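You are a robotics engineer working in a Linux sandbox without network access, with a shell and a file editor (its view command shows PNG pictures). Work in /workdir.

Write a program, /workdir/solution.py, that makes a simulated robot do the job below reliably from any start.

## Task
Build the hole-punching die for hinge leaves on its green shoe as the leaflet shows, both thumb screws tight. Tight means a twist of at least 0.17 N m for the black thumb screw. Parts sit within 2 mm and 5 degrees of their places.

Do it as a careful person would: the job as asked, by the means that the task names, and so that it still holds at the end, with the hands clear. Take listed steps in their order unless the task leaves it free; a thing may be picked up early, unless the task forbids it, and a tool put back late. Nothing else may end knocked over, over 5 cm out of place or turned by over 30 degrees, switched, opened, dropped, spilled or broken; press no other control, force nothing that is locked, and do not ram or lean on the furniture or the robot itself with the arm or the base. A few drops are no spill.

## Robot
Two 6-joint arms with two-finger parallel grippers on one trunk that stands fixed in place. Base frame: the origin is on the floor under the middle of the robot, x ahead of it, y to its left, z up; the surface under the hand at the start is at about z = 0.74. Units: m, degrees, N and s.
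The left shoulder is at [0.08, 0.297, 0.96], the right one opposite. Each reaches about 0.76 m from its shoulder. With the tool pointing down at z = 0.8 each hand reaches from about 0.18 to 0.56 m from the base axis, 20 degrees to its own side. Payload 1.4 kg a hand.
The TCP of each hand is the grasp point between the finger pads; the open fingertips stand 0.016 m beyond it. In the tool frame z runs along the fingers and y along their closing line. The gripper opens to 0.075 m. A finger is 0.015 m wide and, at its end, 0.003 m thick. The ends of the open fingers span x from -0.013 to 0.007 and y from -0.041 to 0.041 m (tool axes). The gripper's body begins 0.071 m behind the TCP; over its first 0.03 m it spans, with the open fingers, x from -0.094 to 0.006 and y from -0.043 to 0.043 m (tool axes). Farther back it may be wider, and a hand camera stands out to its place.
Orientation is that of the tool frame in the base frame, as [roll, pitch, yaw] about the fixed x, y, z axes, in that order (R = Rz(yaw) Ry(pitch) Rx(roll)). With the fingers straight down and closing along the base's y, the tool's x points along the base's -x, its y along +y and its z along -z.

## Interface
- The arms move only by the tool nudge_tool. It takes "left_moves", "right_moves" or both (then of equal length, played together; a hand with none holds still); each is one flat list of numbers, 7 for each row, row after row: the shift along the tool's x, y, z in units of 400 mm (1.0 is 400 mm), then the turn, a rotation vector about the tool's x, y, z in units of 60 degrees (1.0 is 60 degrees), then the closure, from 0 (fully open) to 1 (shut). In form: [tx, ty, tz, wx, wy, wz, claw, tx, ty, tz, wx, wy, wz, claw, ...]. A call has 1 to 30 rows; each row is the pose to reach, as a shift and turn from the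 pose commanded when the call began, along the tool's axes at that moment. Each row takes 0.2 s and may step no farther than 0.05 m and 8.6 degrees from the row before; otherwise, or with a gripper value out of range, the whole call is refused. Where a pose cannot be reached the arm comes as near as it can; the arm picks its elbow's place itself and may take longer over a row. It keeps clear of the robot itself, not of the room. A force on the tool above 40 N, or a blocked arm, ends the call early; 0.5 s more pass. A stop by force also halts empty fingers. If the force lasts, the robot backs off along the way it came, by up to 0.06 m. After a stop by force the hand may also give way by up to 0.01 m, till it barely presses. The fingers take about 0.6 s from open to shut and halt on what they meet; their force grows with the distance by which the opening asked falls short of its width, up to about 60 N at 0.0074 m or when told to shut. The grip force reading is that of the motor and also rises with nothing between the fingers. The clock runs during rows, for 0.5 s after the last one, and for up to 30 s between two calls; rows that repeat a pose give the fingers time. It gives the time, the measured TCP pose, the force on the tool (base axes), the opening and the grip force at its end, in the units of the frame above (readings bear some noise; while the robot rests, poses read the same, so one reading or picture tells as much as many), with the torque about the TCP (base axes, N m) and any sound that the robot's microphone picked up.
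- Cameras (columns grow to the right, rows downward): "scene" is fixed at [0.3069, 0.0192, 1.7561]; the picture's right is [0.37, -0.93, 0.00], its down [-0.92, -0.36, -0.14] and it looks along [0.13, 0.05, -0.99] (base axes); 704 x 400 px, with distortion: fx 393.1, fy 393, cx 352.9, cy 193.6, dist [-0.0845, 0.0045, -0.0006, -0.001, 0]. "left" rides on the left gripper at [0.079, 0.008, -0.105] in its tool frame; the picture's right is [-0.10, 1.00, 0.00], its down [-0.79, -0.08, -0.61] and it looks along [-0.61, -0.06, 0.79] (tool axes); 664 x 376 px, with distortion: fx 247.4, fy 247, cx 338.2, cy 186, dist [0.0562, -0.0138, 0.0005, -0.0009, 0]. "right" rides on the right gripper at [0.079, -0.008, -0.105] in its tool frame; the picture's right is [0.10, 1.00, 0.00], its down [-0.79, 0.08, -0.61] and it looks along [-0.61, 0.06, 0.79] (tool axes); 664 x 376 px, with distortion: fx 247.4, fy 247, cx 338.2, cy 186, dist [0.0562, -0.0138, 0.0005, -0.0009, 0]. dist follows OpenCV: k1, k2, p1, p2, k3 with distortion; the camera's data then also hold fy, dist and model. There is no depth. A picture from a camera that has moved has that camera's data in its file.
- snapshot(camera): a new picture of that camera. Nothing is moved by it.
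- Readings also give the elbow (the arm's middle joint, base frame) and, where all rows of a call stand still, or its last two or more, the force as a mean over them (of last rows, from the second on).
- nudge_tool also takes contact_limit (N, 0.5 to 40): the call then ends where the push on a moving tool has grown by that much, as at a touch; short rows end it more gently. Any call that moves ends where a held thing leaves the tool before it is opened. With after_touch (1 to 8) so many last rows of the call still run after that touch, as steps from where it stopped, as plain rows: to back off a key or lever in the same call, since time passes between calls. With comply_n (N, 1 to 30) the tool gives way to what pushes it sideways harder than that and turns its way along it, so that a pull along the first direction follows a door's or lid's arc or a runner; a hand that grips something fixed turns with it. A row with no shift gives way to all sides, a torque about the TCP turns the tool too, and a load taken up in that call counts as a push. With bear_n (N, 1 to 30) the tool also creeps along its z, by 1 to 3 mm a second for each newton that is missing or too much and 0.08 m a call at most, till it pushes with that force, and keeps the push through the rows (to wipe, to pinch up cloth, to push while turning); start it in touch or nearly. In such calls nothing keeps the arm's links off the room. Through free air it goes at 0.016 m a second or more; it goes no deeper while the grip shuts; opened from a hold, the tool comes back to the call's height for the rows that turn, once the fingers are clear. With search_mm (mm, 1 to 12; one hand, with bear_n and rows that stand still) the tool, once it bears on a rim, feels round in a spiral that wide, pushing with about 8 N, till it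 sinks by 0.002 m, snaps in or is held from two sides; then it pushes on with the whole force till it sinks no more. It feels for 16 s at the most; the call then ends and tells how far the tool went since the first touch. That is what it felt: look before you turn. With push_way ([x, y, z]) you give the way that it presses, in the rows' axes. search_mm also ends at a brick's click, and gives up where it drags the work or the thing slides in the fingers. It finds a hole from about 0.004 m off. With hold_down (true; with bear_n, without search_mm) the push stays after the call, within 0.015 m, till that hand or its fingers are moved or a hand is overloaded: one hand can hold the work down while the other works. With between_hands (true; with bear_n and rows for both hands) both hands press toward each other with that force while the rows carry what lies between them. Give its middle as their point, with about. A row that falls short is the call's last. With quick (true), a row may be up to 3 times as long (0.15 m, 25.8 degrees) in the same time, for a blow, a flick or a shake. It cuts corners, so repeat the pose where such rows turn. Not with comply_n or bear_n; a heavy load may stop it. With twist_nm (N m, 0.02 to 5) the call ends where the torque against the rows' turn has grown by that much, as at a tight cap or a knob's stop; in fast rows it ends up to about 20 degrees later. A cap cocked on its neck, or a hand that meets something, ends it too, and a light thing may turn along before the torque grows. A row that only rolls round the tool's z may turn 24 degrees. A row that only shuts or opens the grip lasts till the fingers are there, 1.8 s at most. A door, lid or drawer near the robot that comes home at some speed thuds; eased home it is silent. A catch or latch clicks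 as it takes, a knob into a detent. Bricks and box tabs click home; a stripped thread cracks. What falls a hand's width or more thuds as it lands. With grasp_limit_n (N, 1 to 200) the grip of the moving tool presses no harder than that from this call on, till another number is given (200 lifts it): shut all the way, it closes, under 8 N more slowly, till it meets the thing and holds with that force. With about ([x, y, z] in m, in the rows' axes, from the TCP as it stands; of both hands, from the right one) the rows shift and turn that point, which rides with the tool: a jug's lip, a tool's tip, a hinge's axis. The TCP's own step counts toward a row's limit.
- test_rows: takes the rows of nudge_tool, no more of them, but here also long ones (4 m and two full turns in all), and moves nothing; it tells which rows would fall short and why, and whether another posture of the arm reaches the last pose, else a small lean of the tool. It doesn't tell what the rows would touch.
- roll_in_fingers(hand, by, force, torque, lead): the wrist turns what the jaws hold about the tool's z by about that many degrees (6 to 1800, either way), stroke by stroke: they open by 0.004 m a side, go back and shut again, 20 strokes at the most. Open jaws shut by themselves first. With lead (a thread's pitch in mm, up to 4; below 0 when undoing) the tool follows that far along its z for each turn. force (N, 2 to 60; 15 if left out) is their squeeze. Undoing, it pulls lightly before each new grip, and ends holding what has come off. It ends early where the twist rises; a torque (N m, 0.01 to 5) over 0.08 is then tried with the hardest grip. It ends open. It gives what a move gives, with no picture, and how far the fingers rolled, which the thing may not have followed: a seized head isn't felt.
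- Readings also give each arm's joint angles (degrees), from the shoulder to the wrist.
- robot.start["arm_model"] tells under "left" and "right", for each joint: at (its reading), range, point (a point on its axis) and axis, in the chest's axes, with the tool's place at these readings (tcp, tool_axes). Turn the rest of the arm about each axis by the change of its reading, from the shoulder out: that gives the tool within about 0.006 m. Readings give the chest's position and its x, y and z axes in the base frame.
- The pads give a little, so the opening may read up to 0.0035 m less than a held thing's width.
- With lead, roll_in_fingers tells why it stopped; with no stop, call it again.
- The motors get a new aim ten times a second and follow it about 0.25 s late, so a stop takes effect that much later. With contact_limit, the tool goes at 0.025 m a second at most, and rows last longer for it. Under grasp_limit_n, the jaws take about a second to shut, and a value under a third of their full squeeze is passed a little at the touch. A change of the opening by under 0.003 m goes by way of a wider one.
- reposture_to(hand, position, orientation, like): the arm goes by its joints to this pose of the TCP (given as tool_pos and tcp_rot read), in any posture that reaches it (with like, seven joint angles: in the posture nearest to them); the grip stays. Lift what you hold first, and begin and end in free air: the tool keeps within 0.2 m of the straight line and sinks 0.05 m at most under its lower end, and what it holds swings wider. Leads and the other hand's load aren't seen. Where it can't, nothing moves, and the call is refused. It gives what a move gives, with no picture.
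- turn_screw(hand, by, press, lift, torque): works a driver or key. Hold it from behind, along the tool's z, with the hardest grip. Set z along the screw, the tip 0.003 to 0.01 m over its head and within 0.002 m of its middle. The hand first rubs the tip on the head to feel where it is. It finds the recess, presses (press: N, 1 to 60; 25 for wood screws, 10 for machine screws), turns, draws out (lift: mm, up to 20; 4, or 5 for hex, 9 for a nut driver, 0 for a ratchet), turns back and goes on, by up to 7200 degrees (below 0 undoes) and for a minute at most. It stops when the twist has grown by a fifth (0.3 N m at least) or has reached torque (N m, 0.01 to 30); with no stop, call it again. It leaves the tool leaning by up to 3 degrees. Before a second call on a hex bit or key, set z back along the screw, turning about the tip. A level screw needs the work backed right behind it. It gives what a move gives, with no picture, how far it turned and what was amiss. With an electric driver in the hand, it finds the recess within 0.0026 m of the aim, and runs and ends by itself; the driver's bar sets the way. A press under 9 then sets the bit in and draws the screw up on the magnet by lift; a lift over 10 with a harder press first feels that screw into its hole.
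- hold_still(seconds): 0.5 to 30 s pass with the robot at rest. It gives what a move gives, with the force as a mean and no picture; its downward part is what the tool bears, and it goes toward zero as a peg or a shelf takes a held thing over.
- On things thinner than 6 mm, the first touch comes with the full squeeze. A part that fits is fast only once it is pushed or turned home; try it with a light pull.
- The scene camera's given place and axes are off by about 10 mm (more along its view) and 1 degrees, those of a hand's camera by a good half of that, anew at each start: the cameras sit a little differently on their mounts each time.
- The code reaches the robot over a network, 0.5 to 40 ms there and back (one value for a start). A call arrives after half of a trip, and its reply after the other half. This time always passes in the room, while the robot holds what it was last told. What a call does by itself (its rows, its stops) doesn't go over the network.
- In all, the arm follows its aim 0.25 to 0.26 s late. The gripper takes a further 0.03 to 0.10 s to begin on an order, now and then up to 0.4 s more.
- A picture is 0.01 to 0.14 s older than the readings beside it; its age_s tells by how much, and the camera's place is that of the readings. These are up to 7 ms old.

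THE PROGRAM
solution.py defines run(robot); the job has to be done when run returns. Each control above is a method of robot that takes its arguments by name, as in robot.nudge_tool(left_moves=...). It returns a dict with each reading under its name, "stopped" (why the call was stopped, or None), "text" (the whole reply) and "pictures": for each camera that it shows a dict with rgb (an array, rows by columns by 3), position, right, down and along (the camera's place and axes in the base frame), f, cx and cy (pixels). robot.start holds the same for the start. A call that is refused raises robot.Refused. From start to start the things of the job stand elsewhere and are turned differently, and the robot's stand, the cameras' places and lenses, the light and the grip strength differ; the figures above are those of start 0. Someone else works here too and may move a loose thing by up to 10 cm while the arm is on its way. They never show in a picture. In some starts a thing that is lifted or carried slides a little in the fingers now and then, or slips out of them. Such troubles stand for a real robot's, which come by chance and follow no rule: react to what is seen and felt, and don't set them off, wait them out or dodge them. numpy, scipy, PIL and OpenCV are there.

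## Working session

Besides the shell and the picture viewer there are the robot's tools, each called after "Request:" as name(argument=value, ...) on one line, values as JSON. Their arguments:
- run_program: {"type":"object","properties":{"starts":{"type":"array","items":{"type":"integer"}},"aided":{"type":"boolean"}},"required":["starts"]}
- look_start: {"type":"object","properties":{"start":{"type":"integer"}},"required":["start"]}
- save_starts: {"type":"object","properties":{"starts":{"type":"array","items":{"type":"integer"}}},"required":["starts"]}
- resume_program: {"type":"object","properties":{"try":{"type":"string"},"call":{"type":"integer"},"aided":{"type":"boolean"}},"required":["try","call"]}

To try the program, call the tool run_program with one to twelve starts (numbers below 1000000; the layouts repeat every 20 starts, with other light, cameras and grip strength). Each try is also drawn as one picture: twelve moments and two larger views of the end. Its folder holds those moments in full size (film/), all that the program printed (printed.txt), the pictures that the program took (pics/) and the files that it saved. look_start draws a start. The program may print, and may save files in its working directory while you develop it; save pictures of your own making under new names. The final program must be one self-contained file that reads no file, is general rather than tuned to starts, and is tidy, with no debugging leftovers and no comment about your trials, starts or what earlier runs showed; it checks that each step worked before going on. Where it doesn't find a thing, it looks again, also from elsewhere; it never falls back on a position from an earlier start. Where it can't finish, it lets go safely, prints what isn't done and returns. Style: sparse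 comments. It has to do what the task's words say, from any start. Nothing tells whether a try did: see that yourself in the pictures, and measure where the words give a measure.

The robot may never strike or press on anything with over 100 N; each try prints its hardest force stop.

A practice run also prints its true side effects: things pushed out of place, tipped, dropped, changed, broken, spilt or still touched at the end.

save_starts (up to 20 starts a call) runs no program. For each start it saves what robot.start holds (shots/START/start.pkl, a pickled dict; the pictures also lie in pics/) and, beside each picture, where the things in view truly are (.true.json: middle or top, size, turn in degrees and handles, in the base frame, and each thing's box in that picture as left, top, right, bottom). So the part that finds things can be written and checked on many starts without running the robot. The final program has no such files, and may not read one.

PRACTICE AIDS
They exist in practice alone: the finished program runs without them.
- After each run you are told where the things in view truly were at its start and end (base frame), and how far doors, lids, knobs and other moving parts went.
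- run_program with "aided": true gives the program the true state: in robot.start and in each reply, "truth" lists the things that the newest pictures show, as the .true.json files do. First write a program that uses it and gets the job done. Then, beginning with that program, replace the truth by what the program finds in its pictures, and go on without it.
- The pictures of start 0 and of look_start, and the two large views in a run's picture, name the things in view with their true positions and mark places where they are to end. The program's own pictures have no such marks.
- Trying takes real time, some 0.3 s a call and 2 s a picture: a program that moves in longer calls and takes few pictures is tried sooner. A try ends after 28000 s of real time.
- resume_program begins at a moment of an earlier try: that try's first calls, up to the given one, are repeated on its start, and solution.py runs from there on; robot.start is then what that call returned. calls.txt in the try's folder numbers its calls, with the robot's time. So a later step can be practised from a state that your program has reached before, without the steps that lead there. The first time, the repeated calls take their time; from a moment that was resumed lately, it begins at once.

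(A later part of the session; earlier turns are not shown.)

```bash
cd /workdir; cat src/b_see.py
```

```text
# ---------------------------------------------------------------- pictures

class View:
    """A picture of a hand camera, with the state of its arm."""

    def __init__(self, picture, arm):
        self.rgb, self.arm, self.state = picture['rgb'], arm, arm.state
        self.focal = np.array([picture['f'], picture['fy']])
        self.centre = np.array([picture['cx'], picture['cy']])
        self.dist = np.array(picture['dist'], float)
        self.size = np.array(self.rgb.shape[1::-1])
        self.cache, self.shares = {}, {}
        self.locate()

    def locate(self):
        self.p, self.R, self.A = self.arm.camera(self.state)
        self.fingers = self.arm.solids(self.state, False)
        p, R, _ = self.arm.tool(self.state)
        self.gripper_row = self.project(p + R @ [.008, 0, -.062])[1]

    def project(self, X):
        return self.pixel((X - self.p) @ self.R)

    def pixel(self, C):
        z = np.maximum(C[..., 2], 1e-3)
        x, y = C[..., 0] / z, C[..., 1] / z
        r = np.minimum(x * x + y * y, 3)
        k1, k2, p1, p2, k3 = self.dist.tolist()
        (fx, fy), (cx, cy) = self.focal.tolist(), self.centre.tolist()
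        return np.stack([(x * k + 2 * p1 * x * y + p2 * (r + 2 * x * x)) * fx + cx,
                         (y * k + p1 * (r + 2 * y * y) + 2 * p2 * x * y) * fy + cy], -1)

    def rays(self, uv):
        K = np.array([[self.focal[0], 0, self.centre[0]], [0, self.focal[1], self.centre[1]], [0, 0, 1]])
        xy = cv2.undistortPoints(np.array(uv, float).reshape(-1, 1, 2), K, self.dist).reshape(-1, 2)
        return np.c_[xy, np.ones(len(xy))] @ self.R.T

    def on_plane(self, uv, z):
        rays = self.rays(uv)
        return self.p + rays * ((z - self.p[2]) / np.minimum(rays[:, 2], -1e-3))[:, None]

    def inside(self, uv):
        u, v = uv[..., 0], uv[..., 1]
        behind_gripper = (v > self.gripper_row) & (abs(u - self.centre[0]) < 270)
        return (u > 4) & (v > 4) & (u < self.size[0] - 5) & (v < self.size[1] - 5) & ~behind_gripper

    @property
    def image(self):
        """Brightness and two colour differences, on a scale on which shade and light count alike."""
        if 'image' not in self.cache:
            log = cv2.LUT(self.rgb, (np.log(np.arange(256) + 24.) * 100).astype(np.float32))
            self.cache['image'] = cv2.transform(log, np.array([[.3, .4, .3], [.9, -.9, 0], [.4, .4, -.8]]))
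        return self.cache['image']

    def edge_field(self, blur):
        """The direction of the edges (as a doubled angle), with their strength levelled."""
        if blur not in self.cache:
            smooth = cv2.GaussianBlur(self.image, (0, 0), .8)
            gx, gy = (cv2.Sobel(smooth, -1, *d, scale=1 / 8) for d in ((1, 0), (0, 1)))
            xx, yy, xy = (cv2.transform(a * b, np.ones((1, 3))) for a, b in ((gx, gx), (gy, gy), (gx, gy)))
            level = np.sqrt(xx + yy + 1e-6) * (np.sqrt(xx + yy) + 5)
            self.cache[blur] = cv2.GaussianBlur(cv2.merge([(xx - yy) / level, 2 * xy / level]), (0, 0), blur)
        return self.cache[blur]

    def agreement(self, uv, normal, blur):
        """How well the picture bears out edges at uv (any leading shape) with these normals."""
        field = sample(self.edge_field(blur), uv)
        nx, ny = normal[..., 0], normal[..., 1]
        return field[..., 0] * (nx * nx - ny * ny) + field[..., 1] * 2 * nx * ny

    def nearest_edge(self, uv, normal, radius, darker):
        """Offset along the normal and strength of the likeliest edge; darker tells which side must be darker."""
        k = np.arange(-2 * radius - 2, 2 * radius + 3) * .5
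        line = uv[:, None] + normal[:, None] * k[:, None]
        along = (normal[:, ::-1] * [.8, -.8])[:, None]
        profile = sample(self.image, line) / 2 + (sample(self.image, line + along) + sample(self.image, line - along)) / 4
        slope, k = profile[:, 2:] - profile[:, :-2], k[2:-2]
        g = np.where(darker[:, None] * slope[..., 0] <= 0, norm(slope, axis=2), 0)
        peaks = (g[:, 1:-1] >= g[:, :-2]) & (g[:, 1:-1] > g[:, 2:])
        score = np.sqrt(g[:, 1:-1]) * peaks * np.exp(-(k / radius) ** 2)
        i, j = np.arange(len(uv)), score.argmax(1)
        a, b, c = g[i, j], g[i, j + 1], g[i, j + 2]
        return k[j] + .25 * np.clip((a - c) / np.minimum(a - 2 * b + c, -1e-6), -1, 1), b * (score[i, j] > 0)


def sample(image, uv):
    flat = uv.astype(np.float32).reshape(-1, 2)
    rows = np.pad(flat, ((0, 256 - len(flat) % 256), (0, 0))).reshape(-1, 256, 2)
    values = cv2.remap(image, rows, None, cv2.INTER_LINEAR, borderMode=cv2.BORDER_REPLICATE)
    return values.reshape(rows.size // 2, -1)[:len(flat)].reshape(*uv.shape[:-1], values.size * 2 // rows.size)


class Outline:
    """The edges of one body that a view should show, and how they shift with a twist of the body."""

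    def __init__(self, view, body, pose, lines, is_hole):
        self.view, self.body = view, body
        self.origin, R, A = pose
        self.A = A - lever(self.origin - view.p) @ view.A
        self.X, self.step = lines[:, :3] @ R.T + self.origin, lines[:, 3:] @ R.T
        self.outward = cross(self.step, R[:, 2]) * is_hole[:, None]
        self.keep(view.inside(view.project(self.X)) & ((self.X - view.p) @ view.R[:, 2] > .02))

    def keep(self, chosen):
        self.X, self.step, self.outward = self.X[chosen], self.step[chosen], self.outward[chosen]

    def prepare(self):
        view, X = self.view, self.X
        self.uv = view.project(X)
        slope = np.stack([view.project(X + e * 1e-5) - self.uv for e in EYE], -1) / 1e-5
        along = np.einsum('nij,nj->ni', slope, self.step)
        self.weight = np.minimum(norm(along, axis=1) / 3, 1)
        self.normal = unit(along)[:, ::-1] * [-1, 1]
        self.darker = -np.sign(np.einsum('ni,nij,nj->n', self.normal, slope, self.outward))
        self.shift = np.concatenate([slope, cross((X - self.origin)[:, None], slope)], -1)
        self.J = np.einsum('ni,nij->nj', self.normal, self.shift)

    def moved(self, twist):
        return self.view.project((self.X - self.origin) @ rot(twist[3:]).T + self.origin + twist[:3])

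    def match(self, twist, radius):
        """Normal equations for the twist from the edges near the moved outline; sets the share that fits."""
        offset, strength = self.view.nearest_edge(self.moved(twist), self.normal, radius, self.darker)
        trust = strength ** 2 / (strength ** 2 + 7 ** 2)
        self.fit = np.average(trust * np.exp(-(offset / .9) ** 2), weights=self.weight)
        w = self.weight * trust / (1 + (offset / (.25 * radius)) ** 2) / (.25 * radius) ** 2
        return (self.J.T * w) @ self.J, self.J.T @ (w * (offset + self.J @ twist))


def root_of(covariance):
    values, vectors = np.linalg.eigh(covariance)
    return vectors * np.sqrt(values.clip(0))


def rough_twists(outlines, S, random):
    """Searches the uncertain directions for the twists that lay the outlines on the pictures' edges."""
    root = root_of(S)
    shift = np.concatenate([o.shift @ root[6 * i:6 * i + 6] for i, o in enumerate(outlines)])
    uv, normal, weight = (np.concatenate([getattr(o, name) for o in outlines]) for name in ('uv', 'normal', 'weight'))
    source = np.concatenate([np.full(len(o.X), id(o.view)) for o in outlines])
    thin = max(1, len(uv) // 220)
    shift, uv, normal, weight, source = (x[::thin] for x in (shift, uv, normal, weight, source))
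    flat = shift.reshape(-1, len(S))
    values, vectors = np.linalg.eigh(flat.T @ flat / len(uv))
    wide = values > .8 ** 2
    if not wide.any():
        return np.zeros(len(S))
    pixels, basis = np.sqrt(values[wide]), vectors[:, wide]
    modes = (flat @ basis).T.astype(np.float32)
    best = np.zeros((1, len(pixels)))
    widest = float(pixels.max())
    stages = [(np.inf, 3, int(np.clip(8 * widest ** 2, 100, 2500)))] if widest > 2.5 else []
    stages += [(6, 3, 400)] * (widest > 6) + [(3, 3, 300)] * (widest > 6) + [(2, 1.2, 250), (1, 1.2, 150)]
    for spread, blur, count in stages:
        steps = random.normal(size=(count, len(pixels))) * np.minimum(1.2, spread / pixels)
        trials = np.vstack([best, best[random.integers(len(best), size=count)] + steps])
        at = uv + (trials.astype(np.float32) @ modes).reshape(len(trials), -1, 2)
        score = -.25 * (trials ** 2).sum(1)
        for view in dict.fromkeys(o.view for o in outlines):
            k = source == id(view)
            score += view.agreement(at[:, k], normal[k], blur) @ weight[k] * thin if k.any() else 0
        best = trials[np.argsort(-score)[:12 if spread > 3 else 4]]
    return root @ basis @ best[0]


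# ---------------------------------------------------------------- estimate

class Body:
    """A thing with its pose: in the room, or in the tool frame of the arm that holds it."""

    def __init__(self, world, kind, p, R, covariance):
        self.world, self.kind, self.shape = world, kind, SHAPES[kind]
        self.p, self.R = np.array(p, float), R
        self.holder = None
        self.seat = None
        self.tight = False
        self.slot = world.add_states(covariance)

    def pose(self):
        A = np.zeros((6, len(self.world.P)))
        if self.holder is None:
            A[:, self.slot] = np.eye(6)
            return self.p, self.R, A
        p, R, tool = self.holder.tool()
        A[:, self.slot] = twice(R)
        return p + R @ self.p, R @ self.R, A + lever(R @ self.p) @ tool

    def point(self, x=0., y=0., z=0.):
        p, R, _ = self.pose()
        return p + R @ [x, y, z]

    def correct(self, change):
        self.p, self.R = self.p + change[self.slot][:3], rot(change[self.slot][3:]) @ self.R

    def loosen(self, shift, turn):
        """Adds uncertainty, in mm and degrees: in the room's axes, or in the tool's and about the pads."""
        A = lever(self.p - PADS) if self.holder else np.eye(6)
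        self.world.P[self.slot, self.slot] += A @ spread_of(shift, turn) @ A.T

    def tie(self, base, point, shift, turn):
        """Takes in that the body sits square on a point of another, within so many mm and degrees."""
        (p, R, A), (bp, bR, bA) = self.pose(), base.pose()
        error = np.r_[bp + bR @ point - p, swing(R[:, 2], bR[:, 2]) if self.shape.round else rotvec(bR @ R.T)]
        self.world.observe(A - lever(p - bp) @ bA, error, np.sqrt(np.diag(spread_of(shift, turn))))

    def rest_at(self, height, angle):
        """Takes in that the middle of a round body lies at this height, and that its axis leans by this angle."""
        p, R, A = self.pose()
        r, axis = R @ self.shape.centre, R[:, 2]
        error = np.r_[height - (p + r)[2], swing(axis, yawed(bearing(axis)) @ turned(1, angle)[:, 2])]
        fixed = EYE[:2] if angle % 180 == 0 else unit(cross(UP, axis))[None]
        self.world.observe(np.vstack([lever(r)[2] @ A, fixed @ A[3:]]), np.r_[error[0], fixed @ error[1:]],
                           [.3 * MM] + [.3 * DEG] * len(fixed))

    def centre_in_hand(self):
        """Takes in that the closing fingers have squared the body between them."""
        self.loosen([.5, 3, .4], [8, 1, 8])
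        axes = self.R.T[2:] if self.shape.round else self.R.T[1:]
        r = axes.T @ axes @ (PADS - self.p)
        A = np.zeros((len(axes) + 1, len(self.world.P)))
        A[0, self.slot], A[1:, self.slot] = lever(r)[1], np.c_[0 * axes, cross(axes, EYE[1])]
        self.world.observe(A, -np.r_[(self.p + r)[1], axes[:, 1]], [.15 * MM] + [.3 * DEG] * len(axes))

    def pass_to(self, holder):
        p, R, A = self.pose()
        if holder is not None:
            tp, tR, tool = holder.tool()
            p, R, A = tR.T @ (p - tp), tR.T @ R, twice(tR.T) @ (A - lever(p - tp) @ tool)
        self.p, self.R, self.holder = p, R, holder
        self.world.redefine(self.slot, A)


def spread_of(shift, turn):
    return np.diag(np.r_[np.ones(3) * shift * MM, np.ones(3) * turn * DEG] ** 2)


class World:
    def __init__(self):
        self.P = np.zeros((0, 0))
        self.arms, self.bodies, self.doubts = [], [], []
        self.random = np.random.default_rng(0)

    def add_states(self, covariance):
        slot = slice(len(self.P), len(self.P) + len(covariance))
        self.P = np.pad(self.P, (0, len(covariance)))
        self.P[slot, slot] = covariance
        return slot

    def add(self, kind, p, R, shift, turn):
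        self.bodies.append(Body(self, kind, p, R, spread_of(shift, turn)))
        return self.bodies[-1]

    def doubt(self, body):
        """Forgets a body; it takes more to believe in one at this place again."""
        self.bodies.remove(body)
        self.doubts.append((body.kind, body.p))

    def doubted(self, kind, p):
        return sum(k == kind and norm(p - q) < .012 for k, q in self.doubts)

    def all(self, kind):
        return [b for b in self.bodies if b.kind == kind]

    def lying(self, but=None):
        """The bodies that no hand holds."""
        return [b for b in self.bodies if not b.holder and b is not but]

    def redefine(self, slot, A):
        self.P[slot] = A @ self.P
        self.P[:, slot] = self.P @ A.T

    def correct(self, change):
        for thing in self.arms + self.bodies:
            thing.correct(change)

    def observe(self, A, error, sigma):
        """Takes in that A times the change of the state is error, give or take sigma."""
        PA = self.P @ A.T
        gain = PA @ np.linalg.inv(A @ PA + np.diag(np.ones(len(A)) * np.square(sigma)))
        self.correct(gain @ error)
        self.P -= gain @ PA.T
        self.P = (self.P + self.P.T) / 2

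    def outlines(self, view, bodies):
        view.locate()
        poses = {b: b.pose() for b in self.bodies}
        found = []
        for body in bodies:
            p, R, _ = poses[body]
            if norm(p - view.p) < (.45 if body.shape.round else .7):
                found.append(Outline(view, body, poses[body], *body.shape.edges((view.p - p) @ R)))
        found = [o for o in found if len(o.X) >= 8]
        if not found:
            return []
        X = np.vstack([o.X for o in found])
        owner = np.concatenate([np.full(len(o.X), id(o.body)) for o in found])
        seen = np.ones(len(X), bool)
        for body, (p, R, _) in poses.items():
            near = seen & (norm(cross(unit(X - view.p), p + R @ body.shape.centre - view.p), axis=1) < body.shape.reach + MM)
            for chosen, margin in ((near & (owner == id(body)), -.2 * MM), (near & (owner != id(body)), .6 * MM * body.shape.round - .1 * MM)):
                for solid in body.shape.solids if chosen.any() else ():
                    seen[chosen] &= ~solid.hides((view.p - p) @ R, (X[chosen] - p) @ R, margin)
        for arm in self.arms:
            for solid, p, R in arm.solids(view.state if arm is view.arm else None, arm is not view.arm):
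                seen &= ~solid.hides((view.p - p) @ R, (X - p) @ R, MM)
        for o in found:
            o.keep(seen[owner == id(o.body)])
        found = [o for o in found if len(o.X) >= 8]
        for o in found:
            o.prepare()
        return [o for o in found if o.weight.sum() > 4]

    def align(self, outlines):
        """The twists that fit the outlines to their picture, with what the filter needs to take them in."""
        A = np.vstack([o.A for o in outlines])
        PA = self.P @ A.T
        S = A @ PA
        blocks = [slice(6 * i, 6 * i + 6) for i in range(len(outlines))]
        for o, k in zip(outlines, blocks):
            S[k, k] += spread_of(.6 * norm(o.origin - o.view.p), .03)
        own = np.array([np.sqrt(np.trace(o.shift.mean(0) @ S[k, k] @ o.shift.mean(0).T)) for o, k in zip(outlines, blocks)])
        twists = rough_twists(outlines, S, self.random) if own.max() > 1.5 else np.zeros(len(S))
        for radius in (4, 3, 2, 2) if own.max() > 1.5 else (3, 2, 2):
            H, b = np.zeros_like(S), np.zeros(len(S))
            for o, k in zip(outlines, blocks):
                Hk, bk = o.match(twists[k], radius)
                if radius > 2 or o.fit > .2:
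                    H[k, k], b[k] = Hk, bk
            M = np.linalg.inv(np.eye(len(S)) + H @ S)
            twists = S @ M @ b
        for o, k in zip(outlines, blocks):
            o.twist = twists[k]
        return PA @ M @ b, PA @ M @ H @ PA.T

    def fit(self, views, bodies):
        """Corrects the estimate by some pictures. Each then tells for these bodies the share of their edges that it shows."""
        for last in (False, False, True):
            outlines = [o for view in views for o in self.outlines(view, bodies)]
            if not outlines:
                return
            change, learnt = self.align(outlines)
            self.correct(change)
            if last or max(abs(o.shift @ o.twist).max() for o in outlines) < 6:
                break
        self.P -= (learnt + learnt.T) / 2
        for o in outlines:
            o.view.locate()
            o.view.shares[o.body] = o.fit
            o.view.outlines = [x for x in getattr(o.view, 'outlines', []) if x.body is not o.body] + [o]  # DEV
```

```bash
cd /workdir; cat src/c_arm.py
```

```text
# ---------------------------------------------------------------- arms

OFFSET, SAG, PLAY, GAIN, DRIFT, BASE, MOUNT = (slice(6 * i, 6 * i + 6) for i in range(7))
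DRIFT_SIGMA = np.array([.05, .05, .07, .1, .1, .1])
STIFFNESS = np.array([80, 80, 80, 10, 10, 10.]) * DEG
HAND_SOLIDS = [Solid(corners((-94, 8), (-48, 48), (-69, -150))), Solid(corners((66, 100), (-26, 26), (-95, -126))),
               Solid(corners((8, 70), (-16, 16), (-103, -121)))]
FULL_OPENING = .075
GRIP = 45
# A joint trails its command by friction, friction under load, an offset and sag under load.
LEAD = np.array([[.42, 0, 0, 0], [.9, .06, -.1, 0], [.7, .04, -.2, 0], [.8, 0, -.1, 0], [.7, 0, 0, 0], [.62, 0, 0, 0]])
LEAD_SIGMA = np.array([[.1, 0, .05, 0], [.3, .04, .2, .04], [.2, .05, .2, .05], [.2, .1, .2, .2], [.15, .1, .1, .2], [.15, .1, .1, .2]])
LEAD_SCATTER = np.array([.06, .25, .2, .15, .15, .15])
LATERAL = np.array([1, 0, 0, 0, 1, 1], bool)


class Trouble(Exception):
    pass


class State:
    """What the motors of one arm read."""

    def __init__(self, q, lag, opening, force):
        self.q, self.lag, self.opening, self.force = q, lag, opening, force


class Arm:
    def __init__(self, robot, world, name):
        self.robot, self.world, self.name = robot, world, name
        self.side = 1 if name == 'left' else -1
        self.errors = np.zeros(42)
        self.errors[SAG] = [.05, .03, .03, .4, .4, .3]
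        self.errors[PLAY] = [.14, .04, .02, .04, .1, .08]
        sigma = np.r_[[1, 1, 1.3, 1.8, 1.5, 1.5], [.02, .06, .15, .3, .3, .2], [.03, .03, .03, .04, .04, .04],
                      [.006] * 6, DRIFT_SIGMA, [.003] * 3, [.003] * 3, [.004] * 3, [.007] * 3]
        self.slot = world.add_states(np.diag(sigma ** 2))
        world.arms.append(self)
        along = unit(np.array([-.6094, -.0597 * self.side, .7906]))
        down = unit(cross(along, np.array([-.0975 * self.side, .9952, 0])))
        self.mount = np.array([.079, .0076 * self.side, -.1045]), np.c_[cross(down, along), down, along]
        self.lead = LEAD.copy()
        self.lead_covariance = [np.diag(sigma ** 2) for sigma in LEAD_SIGMA]
        self.adrift = True
        self.held = None
        self.claw = 0.
        self.state = None
        self.read(robot.start)
        self.command = self.state.q.copy()

    # What is known about the pose

    def read(self, reply, force=np.zeros(3)):
        q = np.delete(reply[self.name + '_joint angles'], 2)
        p, R, points, axes = forward(self.side, q)
        read_R = Rotation.from_euler('xyz', reply[self.name + '_tcp_rot'], degrees=True).as_matrix()
        weight = 1 / np.array([1e-4] * 3 + [1e-3] * 3)
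        J = jacobian(p, points, axes) * weight[:, None]
        miss = np.r_[reply[self.name + '_tool_pos'] - p, rotvec(read_R @ R.T)] * weight
        q = q + np.linalg.solve(J.T @ J + np.eye(6) / .04 ** 2, J.T @ miss)
        lag = np.zeros(6) if self.state is None else self.lag_at(q)
        if self.state is not None:
            self.wander(q - self.state.q)
        self.state = State(q, lag, reply[self.name + '_grip_width'], force + self.weight())
        self.twist = reply[self.name + '_torque'][2]
        self.felt = np.array(reply.get(self.name + '_mean force', reply[self.name + '_wrist_force']))  # DEV

    def weight(self):
        return -9.8 * UP * (self.held.shape.mass if self.held else 0)

    def lag_at(self, q, state=None):
        """Where each joint stands in its backlash, from -1 to 1, once it has gone to q."""
        state = state or self.state
        return np.clip(state.lag + (q - state.q) / np.maximum(self.errors[PLAY], .03), -1, 1)

    def wander(self, step):
        """Lets the part of the joint errors that follows no rule change with the way gone."""
        if abs(step).max() < .01:
            return
        kept = np.exp(-norm(step) / 25 - .02)
        k = slice(self.slot.start + DRIFT.start, self.slot.start + DRIFT.stop)
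        P = self.world.P
        P[k] *= kept
        P[:, k] *= kept
        P[k, k] += np.diag(DRIFT_SIGMA ** 2 * (1 - kept ** 2))
        self.errors[DRIFT] *= kept

    def correct(self, change):
        self.errors += change[self.slot]

    def error_terms(self, state):
        p, R, points, axes = forward(self.side, state.q)
        torque = gravity_torque(R, points, axes) + (cross(p - points, state.force) * axes).sum(1)
        return np.array([np.ones(6), torque, -state.lag, state.q - [0, 60, 80, 20, 90, 0], np.ones(6)])

    def joint_errors(self, terms):
        return (self.errors[:DRIFT.stop].reshape(5, 6) * terms).sum(0)

    def base(self):
        R = rot(self.errors[BASE][3:])
        return self.errors[BASE][:3] + self.shoulder - R @ self.shoulder, R

    @property
    def shoulder(self):
        return np.array([.06, .3 * self.side, .96])

    def tool(self, state=None):
        """True pose of the tool, and its twist for a change of the filter's state."""
        state = state or self.state
        if not hasattr(state, 'terms'):
            state.terms = self.error_terms(state)
        p, R, points, axes = forward(self.side, state.q + self.joint_errors(state.terms))
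        A = np.zeros((6, len(self.world.P)))
        own = A[:, self.slot]
        own[:, :DRIFT.stop] = np.tile(jacobian(p, points, axes), 5) * state.terms.ravel()
        own[:, BASE] = lever(p - self.shoulder)
        shift, turn = self.base()
        return turn @ p + shift, turn @ R, A

    def camera_in_tool(self):
        return self.mount[0] + self.errors[MOUNT][:3], rot(self.errors[MOUNT][3:]) @ self.mount[1]

    def camera(self, state=None):
        p, R, A = self.tool(state)
        cp, cR = self.camera_in_tool()
        A = lever(R @ cp) @ A
        A[:, self.slot][:, MOUNT] = twice(R)
        return p + R @ cp, R @ cR, A

    def solids(self, state=None, whole=True):
        state = state or self.state
        p, R, _ = self.tool(state)
        fingers = [(solid, p + R[:, 1] * sign * state.opening / 2, R) for sign in (1, -1) for solid in FINGER_SOLIDS[sign]]
        return fingers + [(solid, p, R) for solid in HAND_SOLIDS if whole]

    def joints_for(self, p, R, before=None):
        """The readings at which the tool truly has this pose."""
        shift, turn = self.base()
        true = inverse(self.side, turn.T @ (p - shift), turn.T @ R)
        if np.isnan(true).any():
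            raise Trouble('a pose is out of reach')
        before = before or self.state
        terms = self.error_terms(State(true - self.errors[OFFSET], before.lag, 0, self.weight()))
        free = true - self.joint_errors(terms)
        lag = np.where(abs(free - before.q) > .03, np.sign(free - before.q), before.lag)
        return State(free + self.errors[PLAY] * (lag - before.lag), lag, before.opening, self.weight())

    def look(self):
        return View(self.robot.snapshot(camera=self.name)['pictures'][self.name], self)

    def calibrate_mount(self, views):
        """Finds how the camera sits on the hand from the fingers' outline in the mean of some pictures."""
        view = views[-1]
        mean = View({'rgb': np.mean([v.rgb for v in views], 0).astype(np.uint8), 'f': view.focal[0], 'fy': view.focal[1],
                     'cx': view.centre[0], 'cy': view.centre[1], 'dist': view.dist}, self)
        mean.state = view.state
        lines = []
        for sign in (1, -1):
            V = (FINGER_OUTLINE + [0, view.state.opening / MM / 2, 0]) * [1, sign, 1]
            lines += [segment(V[i], V[i + 1], 2.5) for i in (0, 1, 2, 4, 5, 6)]
        lines = np.vstack(lines) * MM
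        for _ in range(3):
            mean.locate()
            outline = Outline(mean, None, self.tool(view.state), lines, np.zeros(len(lines), bool))
            outline.prepare()
            change, learnt = self.world.align([outline])
            self.world.correct(change)
        self.world.P -= (learnt + learnt.T) / 2

    # Motion

    def send(self, commands, force=np.zeros(3), claws=None, **options):
        """Plays joint commands as rows, cut into steps that the tool accepts."""
        rows, before = [], self.command
        last = forward(self.side, before)[:2]
        for q, claw in zip(commands, claws or [self.claw] * len(commands)):
            p, R = forward(self.side, q)[:2]
            count = int(max(norm(p - last[0]) / .045, norm(rotvec(last[1].T @ R)) / DEG / 7.8)) + 1
            rows += [(before + (q - before) * (k + 1) / count, claw) for k in range(count)]
            before, last, self.claw = q, (p, R), claw
        for i in range(0, len(rows), 30):
            p0, R0 = forward(self.side, self.command)[:2]
            moves = []
            for q, claw in rows[i:i + 30]:
                p, R = forward(self.side, q)[:2]
                moves += [*(R0.T @ (p - p0) / .4), *(rotvec(R0.T @ R) / DEG / 60), claw]
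            reply = self.robot.nudge_tool(**{self.name + '_moves': [float(x) for x in moves]}, **options)
            self.command = q
            self.read(reply, force)
            if reply['stopped'] or 'out of reach' in reply['text']:
                self.command, self.adrift = self.rest(self.state.q), True
                raise Trouble(reply['stopped'] or 'the arm fell short')
        return reply

    def reposture(self, q):
        """Goes to joint readings by an absolute order, after which the commanded pose is known again."""
        p, R = forward(self.side, q)[:2]
        orientation = Rotation.from_matrix(R).as_euler('xyz', degrees=True)
        self.read(self.robot.reposture_to(hand=self.name, position=p.tolist(), orientation=orientation.tolist(),
                                          like=np.insert(q, 2, 0).tolist()))
        self.command, self.adrift = q, False

    def allows(self, path):
        """Whether the robot's own body leaves room for these joint readings."""
        p0, R0 = forward(self.side, self.command)[:2]
        poses = [forward(self.side, q)[:2] for q in path]
        moves = [float(x) for p, R in poses for x in (*(R0.T @ (p - p0) / .4), *(rotvec(R0.T @ R) / DEG / 60), self.claw)]
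        try:
            text = self.robot.test_rows(**{self.name + '_moves': moves})['text']
        except self.robot.Refused:
            return True
        return "robot's body" not in text

    def give(self, q, force):
        """By how much the joints yield to a force on the tool."""
        p, _, points, axes = forward(self.side, q)
        return (cross(p - points, force) * axes).sum(1) / STIFFNESS

    def lead_terms(self, q, way):
        _, R, points, axes = forward(self.side, q)
        torque = gravity_torque(R, points, axes)
        return np.c_[way, way * abs(torque), np.ones(6), torque]

    def rest(self, q, way=np.zeros(6)):
        """The command under which the joints come to q, going this way against their friction."""
        return q + (self.lead_terms(q, way) * self.lead).sum(1) - self.give(q, self.weight())

    def learn_lead(self, command, way, distance):
        q = self.state.q
        terms, miss = self.lead_terms(q, way), command - self.rest(q, way)
        dev('lead', self.name, q, way, distance, command + self.give(q, self.weight()) - q, terms, miss)  # DEV
        for j in np.flatnonzero((distance > 1) & (abs(miss) < 1.5)):
            spread = self.lead_covariance[j] @ terms[j]
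            gain = spread / (terms[j] @ spread + LEAD_SCATTER[j] ** 2)
            self.lead[j] += gain * miss[j]
            self.lead_covariance[j] -= np.outer(gain, spread)

    def leading(self, path, push=0.):
        """Commands that take the joints through a path of readings while the tool pushes down."""
        commands, way, distance, before = [], np.zeros(6), np.zeros(6), self.state.q
        for q in path:
            moving = abs(q - before) > .03
            distance = np.where(moving, abs(q - before) + distance * (np.sign(q - before) == way), distance)
            way, before = np.where(moving, np.sign(q - before), way), np.where(moving, q, before)
            commands.append(self.rest(q, way) - self.give(q, push * UP))
        return commands, way, distance

    def follow(self, path, hold=3, trim=0.):
        """Goes through joint readings and eases the motors there. Returns by how much the joints fell short."""
        commands, way, distance = self.leading(path)
        commands = [c + trim for c in commands]
        self.send(commands + commands[-1:] * hold + [self.rest(path[-1])])
        if hold >= 2:
            self.learn_lead(commands[-1], way, distance)
        return path[-1] - self.state.q

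    def line(self, *legs, state=None):
        """Joint readings along straight legs, each given by the true pose at its end and the length of its steps."""
        state = state or self.state
        p0, R0, _ = self.tool(state)
        path = []
        for p, R, step in legs:
            w = rotvec(R0.T @ R)
            count = int(max(norm(p - p0) / step, norm(w) / DEG / 6)) + 1
            for t in (np.arange(count) + 1) / count:
                state = self.joints_for(p0 + (p - p0) * t, R0 @ rot(w * t), state)
                path.append(state.q)
            p0, R0 = p, R
        return path

    def approach(self, p, R):
        """Joint readings that come down on a pose, each joint from the same side every time, so that its friction repeats."""
        q = self.joints_for(p, R).q
        tip, _, points, axes = forward(self.side, q)
        J = jacobian(tip, points, axes)[:3]
        step = np.array([.5, 1.1, 1.1, 0, 0, 1])
        step[3:5] = np.linalg.lstsq(J[:2, 3:5], -J[:2] @ step, rcond=.2)[0]
        step[3:5] = np.copysign(abs(step[3:5]).clip(1, 3), step[3:5])
        step[~LATERAL] *= np.clip(.011 / max(-J[2] @ step, MM), 1, 2)
        start = State(q - step, -np.sign(step), 0, self.weight())
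        q = self.joints_for(p, R, start).q
        descent = [q - step * np.where(LATERAL, max(1 - 1.6 * t, 0), 1 - t) for t in (0, 0, .25, .5, .75, 1)]
        return self.line((p + 9 * MM * UP, R, .012)) + descent

    def bear(self, path, push=0.):
        """Goes through joint readings toward something, and stays against it."""
        commands = self.leading(path, push)[0]
        self.send(commands + commands[-1:] * 2, push * UP)

    def press(self, more):
        """Pushes down harder by so many N."""
        change = -self.give(self.state.q, more * UP)
        self.send([self.command + change * t for t in (.35, .7, 1, 1, 1)], self.state.force - self.weight() + more * UP)

    def ease(self):
        self.send([(self.command + self.rest(self.state.q)) / 2] + [self.rest(self.state.q)] * 2)

    def spans(self, body):
        return -4 * MM < self.state.opening - width_of(body.shape) < 2 * MM

    def set_opening(self, opening):
        self.claw = float(np.clip(1 - opening / FULL_OPENING, 0, 1))

    def grip(self, opening, force=GRIP):
        self.set_opening(opening)
        self.send([self.command] * 2, grasp_limit_n=force)
```

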